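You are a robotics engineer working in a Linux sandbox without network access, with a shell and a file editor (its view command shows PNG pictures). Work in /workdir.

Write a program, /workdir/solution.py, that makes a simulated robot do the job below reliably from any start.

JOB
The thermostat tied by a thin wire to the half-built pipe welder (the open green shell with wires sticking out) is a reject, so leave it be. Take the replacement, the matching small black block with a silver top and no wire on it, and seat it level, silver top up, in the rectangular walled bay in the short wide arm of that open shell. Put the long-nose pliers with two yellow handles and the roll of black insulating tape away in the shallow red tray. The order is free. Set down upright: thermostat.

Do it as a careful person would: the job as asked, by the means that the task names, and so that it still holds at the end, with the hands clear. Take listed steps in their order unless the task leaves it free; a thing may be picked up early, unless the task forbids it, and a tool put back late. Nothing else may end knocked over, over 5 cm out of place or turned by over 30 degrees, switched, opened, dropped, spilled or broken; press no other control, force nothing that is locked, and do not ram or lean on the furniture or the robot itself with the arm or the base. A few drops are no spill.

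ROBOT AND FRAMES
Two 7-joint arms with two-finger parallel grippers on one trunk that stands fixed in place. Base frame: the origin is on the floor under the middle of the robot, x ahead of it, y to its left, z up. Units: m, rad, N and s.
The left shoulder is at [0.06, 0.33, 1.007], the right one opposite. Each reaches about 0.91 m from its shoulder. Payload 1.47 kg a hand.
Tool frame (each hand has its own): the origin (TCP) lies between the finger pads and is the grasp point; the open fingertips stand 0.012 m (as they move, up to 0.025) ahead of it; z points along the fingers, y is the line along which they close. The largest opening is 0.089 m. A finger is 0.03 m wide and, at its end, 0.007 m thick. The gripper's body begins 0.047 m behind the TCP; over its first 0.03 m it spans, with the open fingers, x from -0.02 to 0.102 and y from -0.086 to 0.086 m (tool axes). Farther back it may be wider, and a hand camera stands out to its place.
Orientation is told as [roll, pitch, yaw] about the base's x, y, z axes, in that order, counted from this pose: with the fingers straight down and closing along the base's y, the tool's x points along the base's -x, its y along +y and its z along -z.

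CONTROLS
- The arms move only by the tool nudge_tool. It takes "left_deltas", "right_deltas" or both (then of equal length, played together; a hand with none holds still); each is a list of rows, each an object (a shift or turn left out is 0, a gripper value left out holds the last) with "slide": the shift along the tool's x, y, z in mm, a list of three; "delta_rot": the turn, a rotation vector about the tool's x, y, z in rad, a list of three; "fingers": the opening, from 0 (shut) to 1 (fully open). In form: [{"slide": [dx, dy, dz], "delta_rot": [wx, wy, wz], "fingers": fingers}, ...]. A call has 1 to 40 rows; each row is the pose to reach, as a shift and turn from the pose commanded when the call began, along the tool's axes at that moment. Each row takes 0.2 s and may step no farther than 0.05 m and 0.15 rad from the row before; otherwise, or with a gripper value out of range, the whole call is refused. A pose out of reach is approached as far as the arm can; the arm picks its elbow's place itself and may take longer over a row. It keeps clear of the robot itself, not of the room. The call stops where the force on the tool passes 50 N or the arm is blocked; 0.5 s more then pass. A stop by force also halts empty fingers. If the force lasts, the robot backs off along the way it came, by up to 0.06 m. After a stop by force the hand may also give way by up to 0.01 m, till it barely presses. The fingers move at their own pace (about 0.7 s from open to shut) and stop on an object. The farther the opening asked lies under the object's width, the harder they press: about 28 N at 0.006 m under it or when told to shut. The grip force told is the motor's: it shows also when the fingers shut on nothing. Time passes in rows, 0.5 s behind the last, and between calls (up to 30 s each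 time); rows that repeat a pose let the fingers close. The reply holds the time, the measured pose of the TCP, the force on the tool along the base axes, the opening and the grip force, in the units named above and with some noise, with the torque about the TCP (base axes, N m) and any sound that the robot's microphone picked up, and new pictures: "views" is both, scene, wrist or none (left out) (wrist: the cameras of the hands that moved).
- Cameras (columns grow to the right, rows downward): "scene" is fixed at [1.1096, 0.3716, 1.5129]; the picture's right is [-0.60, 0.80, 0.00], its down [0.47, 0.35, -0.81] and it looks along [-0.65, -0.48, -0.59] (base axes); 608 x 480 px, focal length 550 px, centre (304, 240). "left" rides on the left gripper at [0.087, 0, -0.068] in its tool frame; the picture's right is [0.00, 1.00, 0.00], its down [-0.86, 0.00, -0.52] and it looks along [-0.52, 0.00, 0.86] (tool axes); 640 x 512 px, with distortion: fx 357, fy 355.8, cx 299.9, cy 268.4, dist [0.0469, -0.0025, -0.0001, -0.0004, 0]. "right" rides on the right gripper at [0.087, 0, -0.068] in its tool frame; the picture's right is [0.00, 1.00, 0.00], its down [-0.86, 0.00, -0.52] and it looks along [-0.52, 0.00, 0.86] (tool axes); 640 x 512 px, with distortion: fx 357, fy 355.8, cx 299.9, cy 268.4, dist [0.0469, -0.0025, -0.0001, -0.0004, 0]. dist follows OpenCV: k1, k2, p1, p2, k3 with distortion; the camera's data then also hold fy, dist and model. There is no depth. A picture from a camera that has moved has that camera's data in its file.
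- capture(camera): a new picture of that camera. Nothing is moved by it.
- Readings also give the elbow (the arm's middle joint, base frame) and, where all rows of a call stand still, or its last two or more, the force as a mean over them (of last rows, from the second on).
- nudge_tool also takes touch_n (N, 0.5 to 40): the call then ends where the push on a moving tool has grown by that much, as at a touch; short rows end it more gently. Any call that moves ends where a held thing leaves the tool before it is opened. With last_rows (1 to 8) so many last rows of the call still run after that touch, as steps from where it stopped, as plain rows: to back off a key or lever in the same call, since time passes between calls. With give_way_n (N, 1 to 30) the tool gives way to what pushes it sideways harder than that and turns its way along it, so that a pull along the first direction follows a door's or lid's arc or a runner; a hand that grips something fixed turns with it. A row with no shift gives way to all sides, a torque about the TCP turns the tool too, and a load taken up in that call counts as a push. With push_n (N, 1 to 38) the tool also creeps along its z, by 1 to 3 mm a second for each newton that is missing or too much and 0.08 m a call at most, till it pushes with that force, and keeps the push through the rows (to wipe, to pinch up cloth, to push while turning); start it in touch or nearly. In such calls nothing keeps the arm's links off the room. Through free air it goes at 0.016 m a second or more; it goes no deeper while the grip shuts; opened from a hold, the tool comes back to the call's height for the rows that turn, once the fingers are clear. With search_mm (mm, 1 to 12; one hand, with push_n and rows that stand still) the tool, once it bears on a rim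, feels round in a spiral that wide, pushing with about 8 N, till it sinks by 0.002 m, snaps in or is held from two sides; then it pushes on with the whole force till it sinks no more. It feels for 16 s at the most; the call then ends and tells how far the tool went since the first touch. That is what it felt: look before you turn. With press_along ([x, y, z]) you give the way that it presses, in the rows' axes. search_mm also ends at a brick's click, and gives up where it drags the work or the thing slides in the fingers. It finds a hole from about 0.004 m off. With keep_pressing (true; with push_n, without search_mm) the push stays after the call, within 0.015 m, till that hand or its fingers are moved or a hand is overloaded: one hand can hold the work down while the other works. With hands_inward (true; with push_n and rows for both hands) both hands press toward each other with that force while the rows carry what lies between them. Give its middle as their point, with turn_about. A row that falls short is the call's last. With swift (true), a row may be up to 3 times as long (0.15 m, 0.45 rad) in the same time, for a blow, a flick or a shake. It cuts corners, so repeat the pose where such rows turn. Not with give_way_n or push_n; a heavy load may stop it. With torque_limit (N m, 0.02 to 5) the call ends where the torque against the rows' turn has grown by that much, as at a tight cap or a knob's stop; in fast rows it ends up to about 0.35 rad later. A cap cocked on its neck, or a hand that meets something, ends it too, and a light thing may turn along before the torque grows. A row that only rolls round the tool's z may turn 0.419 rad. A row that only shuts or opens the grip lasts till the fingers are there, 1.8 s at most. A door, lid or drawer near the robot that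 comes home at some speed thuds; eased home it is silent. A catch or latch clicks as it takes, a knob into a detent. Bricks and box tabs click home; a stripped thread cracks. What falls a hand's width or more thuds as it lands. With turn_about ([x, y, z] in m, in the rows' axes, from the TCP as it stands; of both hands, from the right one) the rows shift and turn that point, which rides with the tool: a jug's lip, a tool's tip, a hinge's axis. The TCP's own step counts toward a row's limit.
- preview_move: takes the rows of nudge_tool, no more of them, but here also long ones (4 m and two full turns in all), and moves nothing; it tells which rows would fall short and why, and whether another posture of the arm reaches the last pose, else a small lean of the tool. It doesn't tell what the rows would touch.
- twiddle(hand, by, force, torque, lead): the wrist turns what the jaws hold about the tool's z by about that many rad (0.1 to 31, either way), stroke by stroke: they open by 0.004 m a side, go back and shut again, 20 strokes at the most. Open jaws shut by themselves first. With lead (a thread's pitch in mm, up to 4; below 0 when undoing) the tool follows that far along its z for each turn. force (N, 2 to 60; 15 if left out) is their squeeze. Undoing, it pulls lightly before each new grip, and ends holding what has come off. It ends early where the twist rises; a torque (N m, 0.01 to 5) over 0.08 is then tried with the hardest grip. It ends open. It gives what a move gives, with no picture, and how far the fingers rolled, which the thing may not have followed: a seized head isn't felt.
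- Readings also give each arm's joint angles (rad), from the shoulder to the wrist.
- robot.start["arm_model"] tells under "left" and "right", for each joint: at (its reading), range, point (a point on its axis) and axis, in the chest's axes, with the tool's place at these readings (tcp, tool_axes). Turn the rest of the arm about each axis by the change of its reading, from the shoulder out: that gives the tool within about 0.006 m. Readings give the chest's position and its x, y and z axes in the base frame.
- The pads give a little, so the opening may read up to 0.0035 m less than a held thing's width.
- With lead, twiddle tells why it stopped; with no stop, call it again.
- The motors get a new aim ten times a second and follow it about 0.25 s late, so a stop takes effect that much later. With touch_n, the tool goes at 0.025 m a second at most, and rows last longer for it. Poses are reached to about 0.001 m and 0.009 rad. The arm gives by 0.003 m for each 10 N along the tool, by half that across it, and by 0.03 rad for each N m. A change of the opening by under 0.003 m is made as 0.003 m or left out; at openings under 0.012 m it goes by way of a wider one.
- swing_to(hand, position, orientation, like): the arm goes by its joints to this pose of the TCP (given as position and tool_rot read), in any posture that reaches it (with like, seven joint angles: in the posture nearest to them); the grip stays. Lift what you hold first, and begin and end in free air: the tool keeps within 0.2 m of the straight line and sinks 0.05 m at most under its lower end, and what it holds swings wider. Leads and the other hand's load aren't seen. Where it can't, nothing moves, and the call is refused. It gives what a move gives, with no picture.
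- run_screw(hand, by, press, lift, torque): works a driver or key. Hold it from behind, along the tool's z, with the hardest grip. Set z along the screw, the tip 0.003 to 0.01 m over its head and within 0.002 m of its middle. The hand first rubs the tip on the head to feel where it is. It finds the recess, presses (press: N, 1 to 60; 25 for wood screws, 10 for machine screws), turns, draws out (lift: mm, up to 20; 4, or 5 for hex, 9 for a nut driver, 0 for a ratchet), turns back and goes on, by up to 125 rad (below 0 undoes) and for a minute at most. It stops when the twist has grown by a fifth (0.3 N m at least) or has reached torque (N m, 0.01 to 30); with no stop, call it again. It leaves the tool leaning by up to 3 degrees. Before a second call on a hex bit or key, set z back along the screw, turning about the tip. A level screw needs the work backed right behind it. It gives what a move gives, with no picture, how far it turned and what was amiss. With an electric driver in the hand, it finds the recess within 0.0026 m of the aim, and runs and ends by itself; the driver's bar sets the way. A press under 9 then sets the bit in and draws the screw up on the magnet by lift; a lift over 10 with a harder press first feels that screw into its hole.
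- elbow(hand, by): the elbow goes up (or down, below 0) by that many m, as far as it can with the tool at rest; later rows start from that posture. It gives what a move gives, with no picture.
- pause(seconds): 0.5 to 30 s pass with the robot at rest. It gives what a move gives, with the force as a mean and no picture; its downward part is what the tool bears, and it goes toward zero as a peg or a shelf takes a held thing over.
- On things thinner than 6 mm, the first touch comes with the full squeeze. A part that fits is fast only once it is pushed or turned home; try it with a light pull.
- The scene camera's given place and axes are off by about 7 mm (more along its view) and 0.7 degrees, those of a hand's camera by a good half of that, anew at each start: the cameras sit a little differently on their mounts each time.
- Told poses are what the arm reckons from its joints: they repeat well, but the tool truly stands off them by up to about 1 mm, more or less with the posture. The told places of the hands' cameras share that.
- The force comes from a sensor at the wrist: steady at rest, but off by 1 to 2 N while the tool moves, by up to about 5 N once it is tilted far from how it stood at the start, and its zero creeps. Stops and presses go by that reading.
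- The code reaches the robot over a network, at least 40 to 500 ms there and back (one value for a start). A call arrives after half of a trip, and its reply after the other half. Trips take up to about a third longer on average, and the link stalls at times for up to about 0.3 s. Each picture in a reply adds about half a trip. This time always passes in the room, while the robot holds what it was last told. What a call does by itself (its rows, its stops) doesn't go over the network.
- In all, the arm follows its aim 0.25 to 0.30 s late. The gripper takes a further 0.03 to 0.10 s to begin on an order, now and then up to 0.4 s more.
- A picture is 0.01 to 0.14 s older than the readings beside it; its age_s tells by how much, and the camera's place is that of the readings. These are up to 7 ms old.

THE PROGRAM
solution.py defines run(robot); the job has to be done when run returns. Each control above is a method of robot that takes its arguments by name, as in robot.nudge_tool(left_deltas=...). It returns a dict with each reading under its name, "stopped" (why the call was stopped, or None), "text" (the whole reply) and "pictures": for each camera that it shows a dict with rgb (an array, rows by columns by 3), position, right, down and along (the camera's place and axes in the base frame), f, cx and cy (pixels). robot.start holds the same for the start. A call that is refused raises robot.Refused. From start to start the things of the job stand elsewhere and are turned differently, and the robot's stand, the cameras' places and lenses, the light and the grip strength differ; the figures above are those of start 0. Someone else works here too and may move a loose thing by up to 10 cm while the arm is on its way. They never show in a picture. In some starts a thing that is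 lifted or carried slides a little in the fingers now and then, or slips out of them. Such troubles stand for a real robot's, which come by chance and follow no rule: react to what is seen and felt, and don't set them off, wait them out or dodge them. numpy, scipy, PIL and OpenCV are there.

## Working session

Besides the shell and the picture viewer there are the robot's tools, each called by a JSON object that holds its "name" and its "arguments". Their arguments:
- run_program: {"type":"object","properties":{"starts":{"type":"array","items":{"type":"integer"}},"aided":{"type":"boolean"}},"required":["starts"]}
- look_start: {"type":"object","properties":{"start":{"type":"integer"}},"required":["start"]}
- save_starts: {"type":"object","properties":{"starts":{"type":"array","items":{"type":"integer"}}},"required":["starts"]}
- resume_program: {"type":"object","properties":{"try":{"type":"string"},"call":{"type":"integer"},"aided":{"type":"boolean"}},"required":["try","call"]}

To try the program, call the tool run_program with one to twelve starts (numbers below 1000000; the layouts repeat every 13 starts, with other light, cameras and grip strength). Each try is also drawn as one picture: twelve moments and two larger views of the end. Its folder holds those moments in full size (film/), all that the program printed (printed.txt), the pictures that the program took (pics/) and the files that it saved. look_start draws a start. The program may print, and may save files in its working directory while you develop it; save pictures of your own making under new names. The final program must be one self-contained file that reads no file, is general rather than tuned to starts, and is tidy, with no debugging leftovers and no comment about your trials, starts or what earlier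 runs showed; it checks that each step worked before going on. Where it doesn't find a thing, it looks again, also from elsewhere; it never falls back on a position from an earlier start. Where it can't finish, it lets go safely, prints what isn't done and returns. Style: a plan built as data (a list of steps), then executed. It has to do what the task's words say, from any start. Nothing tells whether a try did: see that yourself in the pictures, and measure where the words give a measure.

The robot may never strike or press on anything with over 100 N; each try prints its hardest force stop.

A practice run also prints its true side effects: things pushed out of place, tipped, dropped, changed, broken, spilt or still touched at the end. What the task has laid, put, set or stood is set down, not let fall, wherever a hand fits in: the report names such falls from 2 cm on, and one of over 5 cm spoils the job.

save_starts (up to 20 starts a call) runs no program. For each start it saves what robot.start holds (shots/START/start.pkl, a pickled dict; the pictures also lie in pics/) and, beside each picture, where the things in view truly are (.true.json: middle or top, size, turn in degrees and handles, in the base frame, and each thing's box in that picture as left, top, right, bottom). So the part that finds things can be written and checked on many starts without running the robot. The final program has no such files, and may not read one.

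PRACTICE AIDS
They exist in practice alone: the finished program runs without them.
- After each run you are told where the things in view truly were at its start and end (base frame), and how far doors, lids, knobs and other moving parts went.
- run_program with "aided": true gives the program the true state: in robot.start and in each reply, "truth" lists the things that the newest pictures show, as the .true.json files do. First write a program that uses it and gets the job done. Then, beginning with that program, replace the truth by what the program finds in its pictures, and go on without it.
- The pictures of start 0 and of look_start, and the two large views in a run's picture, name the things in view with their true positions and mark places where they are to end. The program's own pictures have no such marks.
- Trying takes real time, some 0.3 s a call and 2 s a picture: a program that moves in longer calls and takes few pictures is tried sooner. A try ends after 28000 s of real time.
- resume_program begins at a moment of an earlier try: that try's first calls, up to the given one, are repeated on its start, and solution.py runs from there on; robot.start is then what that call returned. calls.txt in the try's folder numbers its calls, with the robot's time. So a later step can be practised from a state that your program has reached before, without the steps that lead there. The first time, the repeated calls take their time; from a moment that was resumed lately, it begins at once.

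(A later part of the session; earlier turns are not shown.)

{"name": "resume_program", "arguments": {"try": "runs/057_start527", "call": 148}}

```text
start 527: the program ran to its end; ended at 482 s after 0 calls; force stops 0; side effects: nose pliers arm is still touched; welder flex is still touched; picture: runs/058_start527/film.png
truly, at the start (base frame, m): spare thermostat middle [0.633, -0.05, 0.815], turned 75.0 degrees; thermostat bay of the half-built welder top [0.582, 0.179, 0.802], turned -73.0 degrees; long-nose pliers middle [0.731, -0.138, 0.805], turned -4.0 degrees; thermostat tray middle [0.768, -0.224, 0.817], turned -92.0 degrees; insulating tape middle [0.602, -0.255, 0.809], turned -144.0 degrees; cord brown core middle [0.611, 0.157, 0.822]; short red lamp lead middle [0.614, 0.197, 0.826]; half-built pipe welder middle [0.589, 0.172, 0.82], turned -73.0 degrees; finished welder flex middle [0.705, -0.397, 0.805]; rubber band middle [0.591, 0.245, 0.822]; short lead sleeve middle [0.619, 0.205, 0.829], turned -23.0 degrees; bubble wrap middle [0.588, 0.272, 0.82], its own corners [[0.592, 0.319, 0.817], [0.612, 0.245, 0.827], [0.63, 0.233, 0.826], [0.6, 0.315, 0.809]], 44% lying open; long red lamp lead middle [0.652, 0.166, 0.825]; cord blue core middle [0.659, 0.147, 0.823]; splice sleeve middle [0.668, 0.163, 0.827], turned -23.0 degrees; thermostat capillary middle [0.653, 0.213, 0.823]
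truly, at the end (base frame, m): spare thermostat middle [0.581, 0.18, 0.817], turned 103.0 degrees; thermostat bay of the half-built welder top [0.582, 0.179, 0.802], turned -73.0 degrees; long-nose pliers middle [0.727, -0.146, 0.844], turned 6.0 degrees; thermostat tray middle [0.767, -0.226, 0.815], turned -91.0 degrees; insulating tape middle [0.729, -0.241, 0.813], turned 153.0 degrees; long-nose pliers moving arm middle [0.752, -0.123, 0.845], turned to 0.0 degrees (shut 0.0, open -14.0); half-built welder flex middle [0.792, -0.072, 0.821]; wide sleeve middle [0.756, -0.034, 0.801], turned -60.0 degrees; wide sleeve middle [0.808, -0.034, 0.801], turned 9.0 degrees; wide sleeve middle [0.774, -0.023, 0.801], turned -40.0 degrees; wide sleeve middle [0.784, -0.012, 0.801], turned 4.0 degrees; wide sleeve middle [0.783, -0.002, 0.802], turned 8.0 degrees; wire stripping pliers middle [0.794, 0.027, 0.806], turned -76.0 degrees; wide sleeve middle [0.768, 0.012, 0.802], turned -26.0 degrees; wide sleeve middle [0.812, 0.003, 0.801], turned -89.0 degrees; wide sleeve middle [0.776, 0.015, 0.801], turned -23.0 degrees
truly, parts that move: long-nose pliers moving arm turns from 0 (shut) to -14 (open) degrees: 0 at the start, -3.7 to 0 on the way, 0 at the end; finished welder dial turns from 0 (shut) to 240 (open) degrees: 0 at the start, 0 to 0 on the way, 0 at the end
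['right_position: [0.7679, -0.1136, 0.87]', 'right_wrist_force: [-0.3, -0.2, -2.1]', 'right_gripper_width: 0.0155', 'right_gripper_force: 27.6']
```

```bash
cd /workdir && cp tools/final_v9.py solution.py; grep -n -A22 '^SKINS' src/35_tumbled.py | head -40; grep -n -A12 '^PLIERS = ' src/30_things.py
```

```text
29:SKINS = {
30-    THERMOSTAT: [stack("black", BLOCK_EDGE, *[(scale, 0) for scale in (0, 0.4, 0.7)],
31-                       *[(1, height) for height in np.linspace(0, 13.5, 5)]),
32-                 stack("steel", BLOCK_EDGE * (1.11, 1.05), (1, 13.5), (1, 17)),
33-                 stack("mirror", BLOCK_EDGE * (1.11, 1.05), (1, 17), (0.6, 17), (0.2, 17)),
34-                 stack("edge", BLOCK_EDGE, (0.85, -2), (1.15, 2)),
35-                 stack("edge", BLOCK_EDGE * (1.11, 1.05), (1.15, 15), (0.85, 19)),
36-                 *[stack("edge", BLOCK_CORNER[::x * y] * (x, y), *[(1, z) for z in (0, 4.5, 9, 13.5)])
37-                   for x, y in product((1, -1), repeat=2)],
38-                 stack("steel", arc(2.9)[::3], (1, 17), (1, 22), (1, 27), (1, 31), (0, 31))],
39-    TAPE: [stack("black", arc(1), (20.5, 0), (24, 0), (28, 0), (31, 0), (31, 4), (31, 9.5), (31, 15), (31, 19),
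40-                 (28, 19), (24, 19), (20.5, 19)),
41-           stack("card", arc(1), (17.5, 0), (20.5, 0)), stack("card", arc(1), (20.5, 19), (17.5, 19)),
42-           stack("edge", arc(1), (29, -2), (33, 2)), stack("edge", arc(1), (33, 17), (29, 21))],
43-    PLIERS: [rod(colour, HANDLE_SECTIONS * (1, side, 1, 1), start + turned, end + turned, count)
44-             for side, turned in ((1, 0), (-1, np.pi))
45-             for colour, start, end, count in (("yellow", 1.1, 2 * np.pi - 1.1, 5), ("black", -1.1, 1.1, 3))]
46-    + [rod("metal", [(-22, 0, 9.5, 4), (-3, 0, 8.7, 4.5), (20, 0, 6, 3.5), (62, 0, 1.5, 1.2)], 0, 2 * np.pi, 6)]}
47-STEEPEST = {THERMOSTAT: 2.5, TAPE: 1.7, PLIERS: 1.7}      # tape and pliers look the same either way up
48-
49-
50-def skin_points(kind):
51-    return np.vstack([middles for _, middles, _ in SKINS[kind]])
125:PLIERS = Kind(
126-    name="pair of pliers", period=2 * np.pi, level=8, cell=2.5, slack=(10, 0.06),
127-    patches=[("yellow", HANDLE), ("yellow", mirrored(HANDLE)), ("not yellow", [(-45, 0), (-105, 0)]),
128-             ("not yellow", [(-15, 8), (10, 8), (10, -8), (-15, -8)]), ("steel", [(0, 0), (35, 0)])],
129-    outline=pliers_outline, channel="yellow", contrast=15, blend=3.0, loose=(0.0005, 0.008),
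130-    solids=[(PLIERS_EDGE, 11)], held=pliers_outline(None, 0.122) + 0.002 * np.eye(10)[0])
131-TAPE = Kind(
132-    name="tape", period=0.0, level=19, cell=1.5, slack=(4, 0.0),
133-    patches=[(colour, arc(radius, k * np.pi / 2, (k + 1) * np.pi / 2))
134-             for k in range(4) for colour, radius in (("card", 19), ("black", 26))],
135-    outline=tape_outline, channel="grey", contrast=15, blend=3.0, loose=(0.001, 0.05),
136-    solids=[(arc(31), 19)], held=tape_outline(None))
137-TRAY = Kind(
```

```bash
cd /workdir && ls && wc -l src/*.py && cat build.sh && cat src/70_job.py
```

```text
__pycache__
build.sh
pics
runs
shots
solution.py
src
src_v1
src_v2
src_v3
src_v4
src_v5
src_v6
src_v7
src_v8
src_v9
start0
tools
view
   96 src/10_geometry.py
  217 src/20_views.py
  289 src/30_things.py
  110 src/35_tumbled.py
   28 src/40_calibration.py
  168 src/50_hand.py
  437 src/60_planning.py
  406 src/70_job.py
 1751 total
#!/bin/sh
cd /workdir
if [ "$1" = final ]; then cat src/*.py > solution.py; else cat src/*.py tools/tail.py > solution.py; fi
python -m py_compile solution.py && wc -l solution.py


# ---------------------------------------------------------------- knowing where things are

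KINDS = (SHELL, TRAY, PLIERS, TAPE, THERMOSTAT)
CLOSE_LOOKS = {THERMOSTAT: (0, 0.18), SHELL: (0, 0.20), TAPE: (0, 0.22),        # aim along the thing, distance
               PLIERS: (-0.04, 0.24), TRAY: (0, 0.27)}
WIDE_LOOKS = [("right", (0.73, -0.28), 0.52, 0.55), ("left", (0.68, 0.10), 0.45, 0.5),  # hand, aim, distance, lean
              ("right", (0.62, -0.10), 0.32, 0.3), ("right", (0.62, -0.42), 0.32, 0.3),
              ("right", (0.85, -0.45), 0.34, 0.6), ("right", (0.85, -0.12), 0.34, 0.6),
              ("left", (0.62, 0.25), 0.32, 0.3), ("left", (0.82, 0.15), 0.34, 0.55)]
FAINT, SURE = 0.2, 0.68                     # qualities of a sighting
LIKE = 0.42                                 # how well the colours of a tumbled thing match at least
BASELINE = 0.06                             # between two pictures that show a thing in depth
WIRE_REACH = (0.06, 0.17)                   # how near to the bay and how far from it the reject can lie
WIRE = 0.18                                 # how brightly its wire shows at least


class Eyes:
    """Keeps track of the things on the bench."""

    def __init__(self, robot):
        self.hands = {side: Hand(robot, side) for side in ("left", "right")}
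        self.known, self.first_seen, self.handled, self.ground = {}, {}, set(), []
        self.wide_views, self.close_views = [], []

    def hand(self, side):
        """A hand to work with; the other one gets out of the way."""
        for other in self.hands.values():
            if other.side != side:
                other.park()
        return self.hands[side]

    def nearest(self, where, side):
        """The side to look from: the given one unless the other is much nearer."""
        return min(self.hands, key=lambda near: apart(pose(self.hands[near].shoulder), where) - 0.22 * (near == side))

    def note(self, kind, where):
        self.known[kind] = where
        self.first_seen.setdefault(kind, where)
        self.ground.append(where[:3, 3])

    def spot(self, view, kind, centre, radius, least):
        count = 8 if kind is THERMOSTAT and radius > 0.1 else 3
        found = sightings(view, kind, centre, radius, count,
                          lambda where: resting(where, {} if kind in (TRAY, SHELL) else self.known))
        return [sighting for sighting in found if sighting.quality > least]

    def may_be_reject(self, kind, where):
        return kind is THERMOSTAT and (
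            SHELL not in self.known or WIRE_REACH[0] < apart(where, self.known[SHELL]) < WIRE_REACH[1])

    def wide_look(self, side, aim, distance, lean):
        return self.hand(side).look(np.array([*aim, BENCH]), distance, lean)

    def survey(self):
        for look in WIDE_LOOKS[:2]:
            self.wide_views.append(self.wide_look(*look))
            for kind in (kind for kind in KINDS if kind not in self.known):
                for sighting in self.spot(self.wide_views[-1], kind, look[1], 0.36, SURE):
                    if kind not in self.known and not self.may_be_reject(kind, sighting.pose):
                        self.note(kind, sighting.pose)

    def candidates(self, view, kind, centre, radius):
        found = self.spot(view, kind, centre, radius, FAINT)
        found.sort(key=lambda sighting: 0.2 * self.may_be_reject(kind, sighting.pose) - sighting.quality)
        return [sighting.pose for sighting in found[:3]]

    def inspect(self, kind, hint, side):
        """The thing's pose if a close look shows it at the hint; where it may lie aslant, two looks."""
        hand, (along, distance) = self.hand(self.nearest(hint, side)), CLOSE_LOOKS[kind]
        view = hand.look(moved(on_bench(hint), (along, 0, 0.015)), distance)
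        self.close_views = self.close_views[-2:] + [view]
        best = next(iter(self.spot(view, kind, hint[:2, 3], 0.03, FAINT)), None)
        if best is None or self.may_be_reject(kind, best.pose) and wire_strength(view, best.pose) > WIRE:
            return None
        if best.quality > SURE and kind not in self.handled:
            return best.pose
        across = (best.pose if kind is PLIERS else hand.tool)[:3, 1]
        where, support = fit_aslant([view, hand.look_aside(BASELINE * across)], kind, best.pose)
        lie = inverse(resting(where, self.known)) @ where
        if best.quality > SURE and abs(lie[2, 3]) < 0.003 and tilt(lie) < 0.08:
            return best.pose
        return where if support > SURE else None

    def chances(self, near, radius):
        """A grid, and how likely a thing that fell near a point is to lie at each cell."""
        grid = Grid(near, radius, 0.002)
        spots = grid.points(BENCH)
        chance = ramp(np.linalg.norm(spots[..., :2] - near[:2], axis=-1), 1.35 * radius, 0)
        chance *= spots[..., 0] > min(point[0] for point in self.ground) - 0.05        # nearer by, the bench ends
        if SHELL in self.known:
            chance *= 1 - grid.drawn(moved(self.known[SHELL], flat(HEATER)))
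        return grid, chance.astype(np.float32)

    def inspect_tumbled(self, kind, near, side):
        """The thing's pose if looks from three sides show it near a point, in whatever attitude."""
        hand, target = self.hand(self.nearest(pose(near), side)), np.r_[near[:2], BENCH + 0.015]
        distance = CLOSE_LOOKS[kind][1] + 0.02
        views = [hand.look(target, distance, lean=0.7), hand.look(target, distance)]
        views.append(hand.look_aside(BASELINE * hand.tool[:3, 1]))
        self.close_views = views
        where, match = fit_tumbled(views, kind, *self.chances(near, 0.15))
        wired = self.may_be_reject(kind, where) and tilt(where) < SLANTED and wire_strength(views[1], where) > WIRE
        return where if match > LIKE and not wired else None

    def search(self, kind, side):
        """What each further look finds: where the thing was last, around there, then anywhere on the bench."""
        def inspected(hints):
            for hint in hints:
                if all(apart(hint, other) > 0.015 for other in tried):
                    tried.append(hint)
                    yield self.inspect(kind, hint, side)

        tried = []
        if kind in self.known:
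            last = self.known[kind]
            yield from inspected([last])
            yield from inspected(self.candidates(self.close_views[-1], kind, last[:2, 3], 0.13)[:1])
            view = self.wide_look(self.nearest(last, side), last[:2, 3], 0.34, 0.3)
            yield from inspected(self.candidates(view, kind, last[:2, 3], 0.2))
            if kind in self.handled:
                middle = moved(last, skin_points(kind)).mean(axis=0)
                yield self.inspect_tumbled(kind, middle, side)
                rolled = fit_tumbled([view], kind, *self.chances(middle, 0.3))[0]
                yield self.inspect_tumbled(kind, moved(rolled, skin_points(kind)).mean(axis=0), side)
        for look in sorted(WIDE_LOOKS, key=lambda look: look[0] != side):
            yield from inspected(self.candidates(self.wide_look(*look), kind, look[1], 0.25))

    def locate(self, kind, side):
        """Find a thing with a close look, and bring its neighbours in that picture up to date."""
        where = next((where for where in self.search(kind, side) if where is not None), None)
        if where is None:
            raise Trouble(f"the {kind.name} is nowhere to be seen")
        self.note(kind, where)
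        for other, last in self.known.items():
            if other not in (kind, SHELL) and apart(last, where) < 0.17:
                for sighting in self.spot(self.close_views[-1], other, last[:2, 3], 0.025, 0.8)[:1]:
                    self.known[other] = sighting.pose


# ---------------------------------------------------------------- moving things

TOUCH = 4.0                                 # N
STEADY = (4, 0.08)                          # how far a thing just seen may seem to have moved: mm, rad
SLIDING, RETAKES = 0.005, 2                 # a thing that slid this far in the lift is taken anew, so often at most


class Job(Eyes):

    def __init__(self, robot):
        super().__init__(robot)
        self.moves, self.misses, self.retaken = 0, {kind: [] for kind in KINDS}, []

    def choose(self, kind, goal, hand):
        """The transfer that takes a thing to its goal or, where there is none, a move that makes way for it."""
        where = self.known[kind]
        room = Surroundings(self.known, kind, goal.kind, self.wide_views + self.close_views, self.misses[kind])
        if kind is TRAY:
            return best_slide(hand, room, where, self.first_seen[kind])
        if tilt(where) < SLANTED and len(self.misses[kind]) % 3 < 2:
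            plan = best_transfer(hand, room, kind, alike(kind, where), GRASPS[kind], goal, self.known)
            if plan:
                return plan
        grasps = goal.fitting_grasps(hand, room, kind, self.known)
        if not grasps and kind is PLIERS and TAPE in self.known and goal.holds(TAPE, self.known):
            others = {other: at for other, at in self.known.items() if other is not TAPE}
            if goal.fitting_grasps(hand, Surroundings(others, kind, goal.kind, [], []), kind, others):
                self.locate(TAPE, hand.side)
                return self.choose(TAPE, goal, hand)
        if not grasps:
            raise Trouble(f"there is no room for the {kind.name} in the {goal.kind.name}")
        options, bench = pinches(kind, self.known), Bench(hand, grasps, self.ground)
        plans = [best_transfer(helper, room, kind, where[None], options, bench, self.known)
                 for helper in self.hands.values()]
        plan = (min(filter(None, plans), key=lambda plan: plan.cost, default=None)
                or best_drag(hand, room, kind, bench, self.known))
        if not plan:
            raise Trouble(f"there is no way to move the {kind.name}")
        return plan

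    def drag(self, plan):
        hand = self.hand(plan.hand.side)
        self.handled.add(plan.kind)
        hand.travel(shifted(plan.tool, 0.015 * UP), opening=NEARLY_SHUT)
        if not hand.move(shifted(plan.tool, -0.012 * UP), pace=0.0015, touch=TOUCH / 2):
            raise Trouble(f"the fingers did not meet the {plan.kind.name}")
        hand.drag(plan.shift, TOUCH)
        self.known[plan.kind] = shifted(self.known[plan.kind], plan.shift)

    def slide(self, plan):
        hand = self.hand(plan.hand.side)
        hand.travel(shifted(plan.tool, 0.035 * UP), opening=plan.opening)
        hand.move(plan.tool, pace=0.005, touch=TOUCH)
        tool = hand.aim
        if tool[2, 3] > plan.tool[2, 3] + 0.006:
            self.misses[TRAY].append(plan.tool)
            raise Trouble("the fingers met something at the tray's wall")
        try:
            hand.grip(0.0)
            hand.move(plan.shift @ tool, pace=0.004, touch=3 * TOUCH)
        finally:
            self.known[TRAY] = hand.tool @ inverse(tool) @ self.known[TRAY]
            hand.grip(plan.opening)
        hand.wait_for_rest()

    def pick(self, plan):
        hand, option, name = self.hand(plan.hand.side), plan.grasp, plan.kind.name
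        tool = plan.start @ option.tool
        hand.travel(shifted(tool, 0.03 * UP - 0.025 * tool[:3, 2]), opening=option.opening, picture=True)
        if tilt(plan.start) < SLANTED:
            where, support = fit_thing(hand.view(), plan.kind, plan.start, STEADY, least=0.4)
            if support < 0.5 or apart(where, plan.start) > 0.004:
                raise Trouble(f"the {name} is no longer where it was")
            plan.start, tool = where, where @ option.tool
        way_down = unit(tool[2, 1] * tool[:3, 1] - UP)      # in the plane of the pads
        self.handled.add(plan.kind)
        hand.move(shifted(tool, -0.03 * way_down), pace=0.015)
        met = hand.move(tool, pace=0.005, touch=TOUCH)
        if option.grounded and not met:
            hand.move(shifted(tool, 0.009 * way_down), pace=0.0015, touch=TOUCH)
        if hand.tool[2, 3] > tool[2, 3] + 0.003:
            self.misses[plan.kind].append(tool)
            raise Trouble(f"the fingers met something beside the {name}")
        if option.grounded:
            hand.narrow(option.squeezed)
        hand.grip(0.0)
        if abs(hand.opening - option.squeezed) > option.slack:
            self.misses[plan.kind].append(tool)
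            raise Trouble(f"the fingers did not close on the {name}")
        plan.held = inverse(option.tool)
        plan.held[::2, 3] = (inverse(hand.tool) @ plan.start)[::2, 3]
        self.misses[plan.kind].clear()

    @staticmethod
    def check_grip(plan):
        """See how the thing sits in the fingers now. Gives the picture with the thing left out."""
        view = plan.hand.view(fingers=True)
        where, support = fit_held(view, plan.kind, view.tool @ plan.held, plan.grasp.pads)
        if support < 0.4 or not plan.hand.holding:
            plan.held = inverse(view.tool) @ shifted(view.tool @ plan.held, -0.008 * UP)
            raise Trouble(f"the {plan.kind.name} has slipped in the fingers")
        plan.held = inverse(view.tool) @ where
        view.hide_fingers(plan.hand.opening)
        for polygon, height in plan.kind.solids:
            view.hide(moved(where, np.vstack([flat(polygon), flat(polygon, height)])))
        return view

    def check_place(self, plan, view):
        """See that the receiving thing is still there. Gives the nearest place at which the present grip fits in."""
        kind, hand, room = plan.goal.kind, plan.hand, plan.room
        places = poses_around(plan.place, (plan.goal.leeway, plan.goal.leeway, 0), MM)
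        tools = places @ inverse(plan.held)
        fits = (np.isfinite(hand.strain(tools)) & (room.gaps(room.solids, tools, gripper_points(hand.opening)) > 0)
                & (room.gaps(room.solids, places, BODIES[plan.kind]) > 0))
        if not fits.any():
            raise Trouble(f"the {plan.kind.name} does not fit in as it sits in the fingers")
        where, support = fit_thing(view, kind, self.known[kind], STEADY, least=0.1)
        if support < 0.5 or apart(where, self.known[kind]) > 0.005:
            raise Trouble(f"the {kind.name} is no longer where it was")
        return where @ inverse(self.known[kind]) @ min(places[fits], key=lambda place: apart(place, plan.place))

    def lift(self, plan, target):
        """Lift the thing just over what lies between it and `target`. Gives its poses up here and over there."""
        hand, grip = plan.hand, inverse(plan.held)
        way = hand.between(hand.aim, target @ grip, np.linspace(0, 1, 60), hand.roll) @ plan.held
        here, there = plan.room.lifts(way, np.vstack([BODIES[plan.kind], skin_points(plan.kind)[::3]]))
        hand.move(shifted(hand.aim, here * UP), pace=0.008, picture=True)
        return np.array([shifted(way[0], here * UP), shifted(target, there * UP)])

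    @staticmethod
    def set_down(plan, place, way):
        """Lower the thing along `way` and on to its place, until something touches."""
        hand, grip = plan.hand, inverse(plan.held)
        if not hand.move(*[where @ grip for where in way], pace=0.004, touch=TOUCH + 2):
            hand.move(shifted(place, -plan.goal.feel * UP) @ grip, pace=0.0015, touch=TOUCH)

    @staticmethod
    def arrived(plan, place):
        """Whether the thing is down, or the fingertips are."""
        tool = inverse(place) @ plan.hand.tool
        tips = moved(tool, gripper_points(plan.hand.opening))[:, 2].min()
        return min((tool @ plan.held)[2, 3], tips) < plan.goal.early

    def feel_grip(self, plan, gauge):
        """Touch the thing down at `gauge` and learn from that how low it hangs. Gives whether it got there."""
        self.set_down(plan, gauge, [shifted(gauge, 0.004 * UP)])
        where = plan.hand.tool @ plan.held
        error = where[2, 3] - gauge[2, 3]
        if error < plan.goal.feel:
            plan.held = inverse(plan.hand.tool) @ shifted(where, -error * UP)
        return error < plan.goal.feel

    def to_bench(self, plan, place):
        plan.hand.move(self.lift(plan, place)[1] @ inverse(plan.held), pace=0.012)
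        self.set_down(plan, place, [shifted(place, 0.008 * UP)])

    def to_goal(self, plan):
        for aside in (0, 0.0015, -0.0015):
            way, before = self.lift(plan, plan.goal.way_in(plan.place, self.known)[0]), plan.held
            self.check_grip(plan)
            if not aside and -difference(before, plan.held)[2] > SLIDING and self.retaken.count(plan.kind) < RETAKES:
                self.retaken.append(plan.kind)
                raise Trouble(f"the {plan.kind.name} is sliding out of the fingers")
            plan.hand.move(*way @ inverse(plan.held), pace=0.02, picture=True)
            place = self.check_place(plan, self.check_grip(plan)) @ pose((0, aside, 0))
            gauge = plan.goal.gauge(place, self.known)
            if gauge is None or self.feel_grip(plan, gauge):
                self.set_down(plan, place, plan.goal.way_in(place, self.known)[1:])
            if gauge is None and not self.arrived(plan, place):
                self.check_grip(plan)
            if self.arrived(plan, place):
                return
        raise Trouble(f"the {plan.kind.name} does not go down into its place")

    def put_back(self, plan):
        """Take the thing back to where it lay or, if the arm is kept from that, straight down."""
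        try:
            self.to_bench(plan, plan.start)
        except Trouble:
            if plan.hand.holding:
                plan.hand.move(shifted(plan.hand.aim, -0.07 * UP), pace=0.003, touch=TOUCH)

    def let_go(self, plan):
        hand = plan.hand
        if plan.held is not None:
            self.known[plan.kind] = hand.tool @ plan.held
        if hand.holding:
            hand.grip(max(hand.opening, plan.grasp.width, 0.01) + RELEASE)

    def transfer(self, plan):
        """Carry out a transfer; after trouble on the way the thing goes back to where it lay."""
        try:
            self.pick(plan)
            if plan.goal.kind:
                self.to_goal(plan)
            else:
                self.to_bench(plan, plan.place)
        except Trouble:
            if plan.held is not None and plan.hand.holding:
                self.put_back(plan)
            raise
        finally:
            self.let_go(plan)
        if plan.goal.kind is TRAY:          # the fingers keep a tray that rocks on a cord from sliding off
            plan.hand.wait_for_rest()

    def attempt(self, step, tries):
        """Look, and act on what is seen, until the step is seen to be done. Gives whether it is."""
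        for left in range(tries, -1, -1):
            try:
                for kind in dict.fromkeys((step.goal.kind, step.thing)):
                    self.locate(kind, step.side)
                done = step.goal.holds(step.thing, self.known)
                if done or not left:
                    return done
                plan = self.choose(step.thing, step.goal, self.hands[step.side])
            except Trouble as trouble:
                print(f"{step.text}: {trouble}")
                return False
            self.moves += 1
            try:
                {Transfer: self.transfer, Drag: self.drag, Slide: self.slide}[type(plan)](plan)
            except Trouble as trouble:
                print(f"{step.text}: {trouble}; looking again")


# ---------------------------------------------------------------- the plan

@dataclass
class Step:
    text: str
    thing: Kind
    goal: Goal
    side: str


def make_plan(first_seen):
    return [
        Step("seat the spare thermostat in the shell's bay", THERMOSTAT, Bay(), "left"),
        Step("put the insulating tape in the red tray", TAPE, Tray(), "right"),
        Step("put the long-nose pliers in the red tray", PLIERS, Tray(), "right"),
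        Step("leave the red tray where it stood", TRAY, Home(first_seen), "right"),
    ]


TRIES = (8, 6, 4, 0)                        # for each step, in each round through the plan; the last round only looks


def run(robot):
    """Go through the plan until a whole round finds nothing more to move, then clear the hands."""
    job = Job(robot)
    undone = plan = make_plan(job.first_seen)
    try:
        job.survey()
        for tries in TRIES:
            moves = job.moves
            undone = [step for step in plan if not job.attempt(step, tries)]
            if job.moves == moves and not undone:
                break
        for hand in job.hands.values():
            hand.park()
    except Trouble as trouble:
        print("stopped:", trouble)
    for step in plan:
        print("NOT DONE:" if step in undone else "done:", step.text)
```

```bash
cd /workdir && cat src/60_planning.py
```

```text
# ---------------------------------------------------------------- grasps, and the room they need

HOVER = 0.05                                # a grasp or place must be in reach this much higher, too
SMALLEST_GAP, EASY_GAP = 0.001, 0.006
HEADROOM = 0.009                            # between a carried thing and what it passes over
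RELEASE = 0.004                             # how much wider than a thing the fingers open to leave it
NEARLY_SHUT = 0.008                         # the opening with which they press on top of a thing


def gripper_points(opening):
    """Points on the fingers, just inside them, on their links and on the gripper's body, in the tool frame."""
    tip, half = fingertip(opening) / MM, opening / 2 / MM
    points = [(x, half + y, tip) for x in (-16, 0, 16) for y in (-3.5, 0, 3.5, 7)]
    points += [(x, half + y, tip - z) for x, y in ((-16, 0), (-16, 7), (-9, 14), (0, 10.5), (9, 14), (16, 7), (16, 0))
               for z in (9, 22, 36)]
    points += [(x, half + y, tip - z) for x in (-14, 14) for y, z in ((28, 55), (44, 73))]
    points += [(-20, 0, -47), (-20, 45, -47), (102, 20, -47), (-45, 20, -110)]
    return np.vstack([points, np.multiply(points, (1, -1, 1))]) * MM


def tightness(gaps):
    return np.where(gaps < SMALLEST_GAP, np.inf, 8 * ramp(gaps, EASY_GAP, 0) ** 2)


def grown(mask, cells):
    return cv2.dilate(mask.astype(np.float32), np.ones((2 * cells + 1,) * 2, np.uint8))


def shrunk(mask, cells):
    return 1 - grown(1 - mask, cells)


@dataclass(eq=False)
class Grasp:
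    tool: np.ndarray        # the tool's pose in the thing's frame
    pads: np.ndarray        # the point of the thing between the pads
    width: float            # of the thing there
    squeezed: float         # the opening while it is held
    opening: float          # the opening to come down with
    cost: float
    grounded: bool          # whether the fingertips have to feel for the bench first
    laid: np.ndarray        # how the thing is let go, relative to the way it will come to lie
    slack: float = 0.004    # how far the opening may differ from `squeezed`


def grasp(x, facing, lean, low, middle, width, squeezed, play, cost):
    """A grasp (mm) with the fingers' lowest corner at `low` and the pads centred on (x, 0, middle)."""
    sine, cosine, rise = abs(np.sin(lean)), np.cos(lean), middle - low
    rear = -16 * cosine - rise * sine / cosine
    front = min(-16 * cosine + rise * cosine / max(sine, 1e-6), 16 * cosine - (rise - 32 * sine) * sine / cosine)
    tips = ((x, 0, low + 16 * sine) - np.sign(lean) * (rear + front) / 2 * bearing(facing)) * MM
    rotation = tool_rotation(facing, lean)
    return Grasp(tool=pose(tips - fingertip(squeezed * MM) * rotation[:, 2], rotation),
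                 pads=np.array([x, 0, middle]) * MM, width=width * MM, squeezed=squeezed * MM,
                 opening=(width + 2 * play) * MM, cost=cost + 14 * lean ** 2 + 4 / play, grounded=low == 0,
                 laid=np.eye(4))


def canted(option, roll):
    """The same grasp with the thing let go rolled about its length, for which the arm reaches farther."""
    laid = pose(rotation=turn((roll, 0, 0)))
    tips = moved(laid @ option.tool, gripper_points(option.squeezed))[:, 2].min()
    return replace(option, laid=shifted(laid, -tips * UP), cost=option.cost + 8 + 30 * roll ** 2)


GRASPS = {
    THERMOSTAT: [grasp(0, 0, 0, low, 26, 6, 6, 5, cost) for low, cost in ((20.7, 0), (23, 4))],     # by the stem
    TAPE: [grasp(0, 0, lean, low, (low + 19) / 2, 62, 62, play, cost)
           for lean in np.arange(0, 1.0, 0.11) for low, cost in ((3, 0), (8.5, 0.5)) for play in (3.5, 8)],
    PLIERS: [grasp(x, facing, lean, 0, 4.5, 47, 32, play, cost)
             for x, cost in ((-55, 0), (-62, 0), (-47, 0.5), (-72, 1), (-82, 3)) for facing in (0, np.pi)
             for lean in (-0.12, 0, 0.12, 0.24, 0.36, 0.48, 0.68) for play in (3, 7)
             if (x + 62) * lean * np.cos(facing) >= 0]}     # a raised edge of the pads would ride up the handles' bulge
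GRASPS[PLIERS] += [canted(option, roll) for roll in (-0.45, -0.25, 0.25, 0.45)
                   for option in GRASPS[PLIERS] if option.tool[2, 2] > -np.cos(0.3)]
GRASPS[TRAY] = [replace(option, tool=wall @ option.tool)                                            # by a wall
                for x, facing, lean in product(range(-48, 49, 12), (0, np.pi), np.arange(0, 0.8, 0.15))
                for option in [grasp(x, facing, lean, 18, 24, 3, 3, 6, abs(x) / 40)]
                for wall in (flat_pose(0, 0.0835, 0, 0), flat_pose(0.0635, 0, 0, np.pi / 2))]
PINCHES = {     # point (mm), the axes that the pads must lie along, least and greatest width, depths, cost
    THERMOSTAT: [((0, 0, z), axes, width, width, (4, 10), cost)
                 for z in (13, 17) for axes, width, cost in (((1, 0, 1), 22.8, 0), ((0, 1, 1), 31, 1))]
    + [((0, 0, 26), (0, 0, 1), 6, 6, (5.3,), 2)],
    TAPE: [((0, 0, z), (0, 0, 1), 62, 62, (2, 7), 0) for z in (9.5, 15)],
    PLIERS: [((x, 0, 4.5), (1, 0, 0), 8, 19, (4.5, 9), 0) for x in (-3, 3)]
    + [((x, side * y, 4.5), (1, 0, 0), 10, 13, (4.5, 9), 1.5) for x, y in ((-52, 16), (-70, 18)) for side in (1, -1)]}
LEANS = np.arange(-0.45, 0.91, 0.15)        # the hand's camera comes down first when it leans backward
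SLANTED = 0.5                               # a thing tilted by more than this is first laid on the bench
BODIES = {kind: flat(spaced(edge, 48)) for kind, edge in (
    (THERMOSTAT, rectangle(16.5, 11.3)), (TAPE, arc(31)),
    (PLIERS, PLIERS_SIDE[:-2] + [(62, 7), (62, -7)] + mirrored(PLIERS_SIDE[:-2])[::-1] + PLIERS_SIDE[:1]))}


def resting(where, known):
    """The pose in which a thing would rest there: on the floor of the tray or the bay, or on the bench."""
    for goal in (goal for goal in (Tray, Bay) if goal.kind in known):
        inside = inverse(known[goal.kind]) @ where
        if np.all(np.abs(inside[:2, 3]) < goal.INSIDE):
            return known[goal.kind] @ flat_pose(*inside[:2, 3], goal.FLOOR, heading(inside))
    return on_bench(where)


def square_facings(where, axes):
    """The facings at which level jaws close squarely to the marked axes of a thing."""
    facings = heading(where) + np.radians(np.arange(0, 360, 2))
    skews = np.linalg.norm(np.c_[-np.sin(facings), np.cos(facings)] @ where[:2, :3] * axes, axis=1)
    if skews.max() < 0.3:
        return facings[::15]
    return facings[(skews <= np.minimum(np.roll(skews, 1), np.roll(skews, -1))) & (skews < 0.6)]


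def levelled(kind, option):
    """Set how a pinch lets its thing go: as nearly level as the hand can turn it, the lowest point on the bench."""
    upward = np.cross((1, 0, 0), option.tool[:3, 1]) if kind is PLIERS else UP
    x, _, z = upward @ option.tool[:3, :3]
    needed = wrapped(np.arctan2(x, -z), np.pi if kind is PLIERS else 2 * np.pi)
    lean = np.clip(needed, LEANS[0], LEANS[-1])
    laid = pose(rotation=tool_rotation(0, lean) @ option.tool[:3, :3].T)
    laid = flat_pose(0, 0, 0, -heading(laid)) @ laid
    thing, tips = (moved(laid, points)[:, 2].min() for points in
                   (skin_points(kind), moved(option.tool, gripper_points(option.squeezed))))
    option.laid = shifted(laid, -min(thing, tips) * UP)
    option.cost += 4 * lean ** 2 + 25 * abs(needed - lean) ** 1.5 + 500 * max(thing - tips, 0)
    return option


def pinches(kind, known):
    """Grasps from above on a thing however it lies; they are good only for laying it on the bench."""
    where, options = known[kind], []
    for point, axes, least, width, depths, cost in PINCHES[kind]:
        centre = moved(where, np.multiply(point, MM))
        if point[1] * where[2, 1] < -5 or point[2] > 20 and tilt(where) > SLANTED:     # under or against the rest
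            continue
        floor = resting(pose(centre), known)[2, 3]
        middle = max(centre[2] - floor, 0.004) / MM
        lows = {middle - depth if middle - depth > 2 else 0 for depth in depths}
        for facing, lean, low, play in product(square_facings(where, axes), LEANS, lows, (2.5, 6)):
            option = grasp(0, facing, lean, low, middle, width, (least + width) / 2, play,
                           cost - 10 * lean ** 2 + 6 / (middle - low))
            option.tool = inverse(where) @ flat_pose(*centre[:2], floor, 0) @ option.tool
            option.slack += (width - least) / 2 * MM
            options.append(levelled(kind, option))
    return options


def alike(kind, where):
    """All poses in which the thing lies just as it does at `where`."""
    yaws = np.arange(0, 2 * np.pi - 1e-6, kind.period or np.pi / 12)
    return where[..., None, :, :] @ np.array([flat_pose(0, 0, 0, yaw) for yaw in yaws])


class Surroundings:
    """What a thing on its way has to keep clear of: the other known things, and what pictures show."""

    def __init__(self, known, kind, goal, views, misses):
        self.grid, self.solids, self.misses = Grid((known[kind] + known[goal])[:3, 3] / 2, 0.4, MM), [], misses
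        self.tray = known.get(TRAY, pose())
        own, shell, bare, clutter, welders = (self.grid.blank() for _ in range(5))
        for other, where in known.items():
            for polygon, height in other.solids:
                mask = self.grid.drawn(moved(where, flat(polygon, height / 2)))
                if other is kind:
                    own += mask
                else:
                    self.solids.append(self.layer(mask, moved(where, flat(polygon, height))[:, 2].max()))
                    shell += mask * (other is SHELL)
        for view in views:
            pixels = view.pixels(self.grid.points(BENCH + 0.004))
            clear = sample(view.clear, pixels) > 0.99
            empty = sample(np.maximum(view.colour("bench"), view.colour("red")), pixels) > 0.4
            bare, clutter = np.where(clear, empty, bare), np.where(clear, ~empty, clutter)
            pixels = view.pixels(self.grid.points(BENCH + 0.03))
            welders = np.where(sample(view.clear, pixels) > 0.99, sample(view.colour("green"), pixels), welders)
        own = grown(own, 7) > 0
        self.solids.append(self.layer(grown(shrunk(welders * (grown(shell, 20) == 0), 8), 9), BENCH + 0.042))
        self.clutter = [self.layer(grown(shrunk(clutter * ~own, 1), 1), BENCH + 0.007)]
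        self.not_bare = [self.layer(shrunk(1 - np.maximum(bare, own), 2), BENCH + 0.007)]

    @staticmethod
    def layer(mask, top):
        return cv2.distanceTransform((mask < 0.5).astype(np.uint8), cv2.DIST_L2, 5) * MM, top

    def gaps(self, layers, poses, points):
        """For each pose, how near its points come to those layers."""
        points = placed(poses, points)
        cells = np.round(self.grid.cells(points)).astype(int).clip(0, self.grid.count - 1)
        index = cells[..., 1] * self.grid.count + cells[..., 0]
        return np.min([np.hypot(distance.take(index), np.maximum(points[..., 2] - top, 0)).min(axis=-1)
                       for distance, top in layers], axis=0)

    def cost(self, poses, points):
        loose = self.gaps(self.clutter, poses, points)
        return tightness(self.gaps(self.solids, poses, points)) + ramp(loose, 0.003, 0) + 2 * ramp(loose, 0.009, 0)

    def through_wall(self, tools, points):
        """For each tool pose, whether one finger has points below the tray's rim both inside and outside it."""
        fingers = placed((inverse(self.tray) @ tools)[:, None], points.reshape(2, -1, 3))
        low, inside = fingers[..., 2] < Tray.RIM, np.all(np.abs(fingers[..., :2]) < Tray.INSIDE, axis=-1)
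        return np.any(np.any(low & inside, axis=-1) & np.any(low & ~inside, axis=-1), axis=-1)

    def hand_cost(self, hand, tools, opening):
        """The cost of having the tool at each of these poses."""
        costs, points = hand.strain(pose(HOVER * UP) @ tools), gripper_points(opening)
        costs[tools[..., 2, 3] + np.min(tools[..., 2, :3] @ points.T, axis=-1) < BENCH - 0.003] = np.inf
        fine = np.isfinite(costs)
        costs[fine] += self.cost(tools[fine], points)
        fine = np.isfinite(costs)
        costs[fine] += np.where(self.through_wall(tools[fine], points), np.inf, 0)
        return costs

    def pick_cost(self, hand, tools, option):
        """The same for taking hold, dearer where the fingers have missed before."""
        costs, fingers = option.cost + self.hand_cost(hand, tools, option.opening), [(0, 0.03, 0.02), (0, -0.03, 0.02)]
        for miss in self.misses:
            distances = np.linalg.norm(placed(tools, fingers) - moved(miss, fingers), axis=-1).max(axis=-1)
            costs += 3 * ramp(distances, 0.012, 0)
        return costs

    def lifts(self, way, points):
        """How far the ends of a way have to be lifted for a thing's points to pass over all that lies along it."""
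        lowest = placed(way[[0, -1]], points)[..., 2].min(axis=1)
        for height in BENCH + np.arange(0.02, 0.07, 0.002):
            ends = max(height, *lowest) - lowest
            if self.gaps(self.solids, pose(np.outer(np.linspace(*ends, len(way)), UP)) @ way, points).min() > HEADROOM:
                break
        return ends


@dataclass(eq=False)
class Transfer:
    kind: Kind
    hand: Hand
    grasp: Grasp
    start: np.ndarray       # the thing's pose before
    place: np.ndarray       # and after
    goal: object
    room: Surroundings
    cost: float
    held: np.ndarray = None     # the thing's pose in the tool frame, once it is in the fingers


def best_transfer(hand, room, kind, starts, grasps, goal, known):
    """The cheapest way for a hand to take a thing, which lies at any of `starts`, to the goal; or None."""
    picks, best = [(room.pick_cost(hand, starts @ option.tool, option), option) for option in grasps], None
    picks = sorted((pick for pick in picks if np.isfinite(pick[0].min())), key=lambda pick: pick[0].min())
    places, place_costs = goal.places(hand, room, kind, known) if picks else ([], [])
    for costs, option in picks if len(places) else []:
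        hopeful = costs.min() + place_costs < (best.cost if best else np.inf)
        if hopeful.any():
            ends = alike(kind, places[hopeful])
            totals = costs.min() + place_costs[hopeful, None] + goal.hand_cost(hand, room, ends, option)
            if totals.min() < (best.cost if best else np.inf):
                place = ends.reshape(-1, 4, 4)[totals.argmin()] @ option.laid
                best = Transfer(kind, hand, option, starts[costs.argmin()], place, goal, room, totals.min())
    return best


@dataclass(eq=False)
class Drag:
    kind: Kind
    hand: Hand
    tool: np.ndarray        # with the fingertips on top of the thing
    shift: np.ndarray


def best_drag(hand, room, kind, goal, known):
    """How a hand draws a thing to the goal when there is no room for the fingers beside it; or None."""
    where, points = known[kind], skin_points(kind)
    middle, top = moved(where, points).mean(axis=0), moved(where, points)[:, 2].max()
    tools = np.array([pose((*middle[:2], top + fingertip(NEARLY_SHUT)), tool_rotation(facing))
                      for facing in np.arange(0, 2 * np.pi, np.pi / 8)])
    places, costs = goal.places(hand, room, kind, known)
    for shift in (places[:, :3, 3] - on_bench(where)[:3, 3])[np.argsort(costs)[:np.isfinite(costs).sum()]]:
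        way = pose(np.outer(np.linspace(0.008 / max(np.linalg.norm(shift), 0.008), 1, 12), shift))
        strains = room.hand_cost(hand, tools, NEARLY_SHUT) + hand.strain(way[-1] @ tools)
        if room.gaps(room.solids, way @ where, points).min() > 0 and np.isfinite(strains.min()):
            return Drag(kind, hand, tools[strains.argmin()], shift)
    return None


@dataclass(eq=False)
class Slide:
    hand: Hand
    tool: np.ndarray        # with a wall of the tray between the fingers
    opening: float
    shift: np.ndarray       # the tray's move on the bench
    cost: float


def best_slide(hand, room, where, home):
    """How a hand takes the tray, which stands at `where`, by a wall and slides it home."""
    yaw = heading(where) + wrapped(heading(home) - heading(where), TRAY.period)
    shift = flat_pose(*home[:2, 3], BENCH, yaw) @ inverse(on_bench(where))
    plans = []
    for option in GRASPS[TRAY]:
        tools = alike(TRAY, where) @ option.tool
        costs = room.pick_cost(hand, tools, option) + hand.strain(shift @ tools)
        plans += [Slide(hand, tool, option.opening, shift, cost) for tool, cost in zip(tools, costs) if cost < np.inf]
    if not plans:
        raise Trouble("no wall of the tray can be taken hold of")
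    return min(plans, key=lambda plan: plan.cost)


# ---------------------------------------------------------------- where things go

class Goal:
    kind = None             # the thing that receives
    early = 0.008           # a touch no farther up than this counts as having arrived
    feel = 0.012            # how far below the place the hand goes on feeling for it
    leeway = 0.0            # how far the place may be moved to suit the grip

    def hand_cost(self, hand, room, places, option):
        return room.hand_cost(hand, places @ (option.laid @ option.tool), option.width + RELEASE)

    def fitting_grasps(self, hand, room, kind, known):
        """The grasps with which a thing can be put here, each with the cost of doing so."""
        places, costs = self.places(hand, room, kind, known)
        totals = [costs[:, None] + self.hand_cost(hand, room, alike(kind, places), option) for option in GRASPS[kind]]
        rated = [(option, option.cost + np.min(total, initial=np.inf)) for option, total in zip(GRASPS[kind], totals)]
        return sorted((pair for pair in rated if np.isfinite(pair[1])), key=lambda pair: pair[1])

    def gauge(self, place, known):
        """Where the thing can touch down on its way in, to show how low it hangs; or None."""

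    def way_in(self, place, known):
        """The thing's poses on its way down to the place."""
        return [shifted(place, height * known[self.kind][:3, 2]) for height in (0.035, 0.01)]


class Bay(Goal):
    """The thermostat's place in the shell."""
    kind, early, feel = SHELL, 0.0015, 0.004
    FLOOR, INSIDE = 0.002, np.array([0.013, 0.0185])
    SEAT = flat_pose(0, 0, FLOOR, np.pi / 2)

    def places(self, hand, room, kind, known):
        return (known[SHELL] @ self.SEAT)[None], np.zeros(1)

    def gauge(self, place, known):
        """On the bay's wall."""
        return shifted(place, known[SHELL][:3, :3] @ (-18, 0, 6.9) * MM)

    def way_in(self, place, known):
        """Come down beside the wire that crosses the bay, and push it out just above the bay's walls."""
        return [shifted(place, known[SHELL][:3, :3] @ (x, 0, z) * MM)
                for x, z in ((-18, 36), (-18, 9), (5, 9), (0.5, 9), (0.5, 3))]

    def holds(self, kind, known):
        inside = inverse(known[SHELL] @ self.SEAT) @ known[kind]
        return bool(np.all(np.abs(inside[:3, 3]) < (0.005, 0.0035, 0.004))
                    and tilt(inside) < 0.13 and abs(wrapped(heading(inside), np.pi)) < 0.2)


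class Tray(Goal):
    """Places in the tray: the pliers lie corner to corner, the tape beside their jaws."""
    kind, early, feel, leeway = TRAY, 0.012, 0.001, 0.004
    FLOOR, RIM, INSIDE = 0.002, 0.030, np.array([0.063, 0.083])

    def free_places(self, room, kind, known):
        if kind is PLIERS:
            yaws = [quarter + side * angle for quarter in (np.pi / 2, -np.pi / 2) for side in (1, -1)
                    for angle in np.radians(np.arange(25, 38, 2))]
            middle, spans, step = pose((0.024, 0, 0)), (0.018, 0.006, 0), 0.0015
        else:
            yaws, middle, spans, step = [0.0], np.eye(4), (0.028, 0.048, 0), 0.002
        places = poses_around(known[TRAY] @ pose(self.FLOOR * UP), spans, step, np.outer(yaws, UP)) @ middle
        inside = np.abs(placed(inverse(known[TRAY]) @ places, BODIES[kind])[..., :2]) < self.INSIDE
        places = places[inside.all(axis=(1, 2))]
        costs = room.cost(places, BODIES[kind])
        return places[np.isfinite(costs)], costs[np.isfinite(costs)]

    def crowding(self, hand, room, tapes, known):
        """The cost of laying the pliers down afterwards, with the tape at each of these poses."""
        places, costs = self.free_places(room, PLIERS, known)
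        options = [option for option in GRASPS[PLIERS][::2] if np.isfinite(hand.strain(known[PLIERS] @ option.tool))]
        best = np.full(len(tapes), 40.0)
        if options and len(places):
            totals = costs + np.array([option.cost + self.hand_cost(hand, room, places, option) for option in options])
            for place, cost, choice in zip(places, totals.min(axis=0), totals.argmin(axis=0)):
                if np.isfinite(cost):
                    option = options[choice]
                    fingers = moved(option.laid @ option.tool, gripper_points(option.width + RELEASE))
                    taken = moved(place, np.vstack([BODIES[PLIERS], fingers[fingers[:, 2] < 0.022]]))
                    gaps = np.linalg.norm(tapes[:, None, :2, 3] - taken[:, :2], axis=-1).min(axis=1) - 0.032
                    best = np.minimum(best, cost + tightness(gaps))
        return best

    def places(self, hand, room, kind, known):
        places, costs = self.free_places(room, kind, known)
        if kind is TAPE and PLIERS in known and not self.holds(PLIERS, known):
            costs = costs + self.crowding(hand, room, places, known)
        order = np.argsort(costs)[:300]
        return places[order], costs[order]

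    def holds(self, kind, known):
        points = moved(inverse(known[TRAY]) @ known[kind], flat(kind.solids[0][0]))
        return bool(np.all(np.abs(points[:, :2]) < self.INSIDE + 0.003) and points[:, 2].mean() < 0.022)


class Home(Goal):
    """Where the tray was first seen; one that stands on a cord can creep away as it is filled."""
    kind = TRAY

    def __init__(self, first_seen):
        self.first_seen = first_seen

    def holds(self, kind, known):
        where, home = known[kind], self.first_seen[kind]
        return bool(apart(where, home) < 0.04 and abs(wrapped(heading(where) - heading(home), kind.period)) < 0.42)


class Bench(Goal):
    """A free spot nearby at which the hand `taker` gets one of the rated `grasps` on the thing.

    The bench surely extends between the points in `ground`, where things were seen to lie.
    """

    def __init__(self, taker, grasps, ground):
        self.taker, self.grasps, self.ground = taker, grasps[:12], cv2.convexHull(np.float32(ground)[:, :2] / MM)

    def places(self, hand, room, kind, known):
        here, yaws = on_bench(known[kind]), np.arange(-4, 4) * kind.period / 8 if kind.period else np.zeros(1)
        spots = poses_around(here, (0.18, 0.18, 0), 0.009)
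        spots = spots[[cv2.pointPolygonTest(self.ground, spot[:2, 3] / MM, True) > -10 for spot in spots]]
        places = spots[:, None] @ np.array([flat_pose(0, 0, 0, yaw) for yaw in yaws])
        costs = (tightness(room.gaps(room.not_bare, places, BODIES[kind]) / 3) + 0.5 * np.abs(yaws)
                 + 20 * np.linalg.norm(places[..., :3, 3] - here[:3, 3], axis=-1))
        places, costs = places[np.isfinite(costs)], costs[np.isfinite(costs)]
        costs += tightness(room.gaps(room.solids, places, BODIES[kind]) / 6)
        reach = np.min([cost + self.taker.strain(pose(HOVER * UP) @ alike(kind, places) @ option.tool)
                        for option, cost in self.grasps], axis=(0, 2))
        order = np.argsort(costs + reach)[:300]
        taking = np.min([cost + room.hand_cost(self.taker, alike(kind, places[order]) @ option.tool, option.opening)
                         for option, cost in self.grasps], axis=(0, 2))
        return places[order], costs[order] + taking
```

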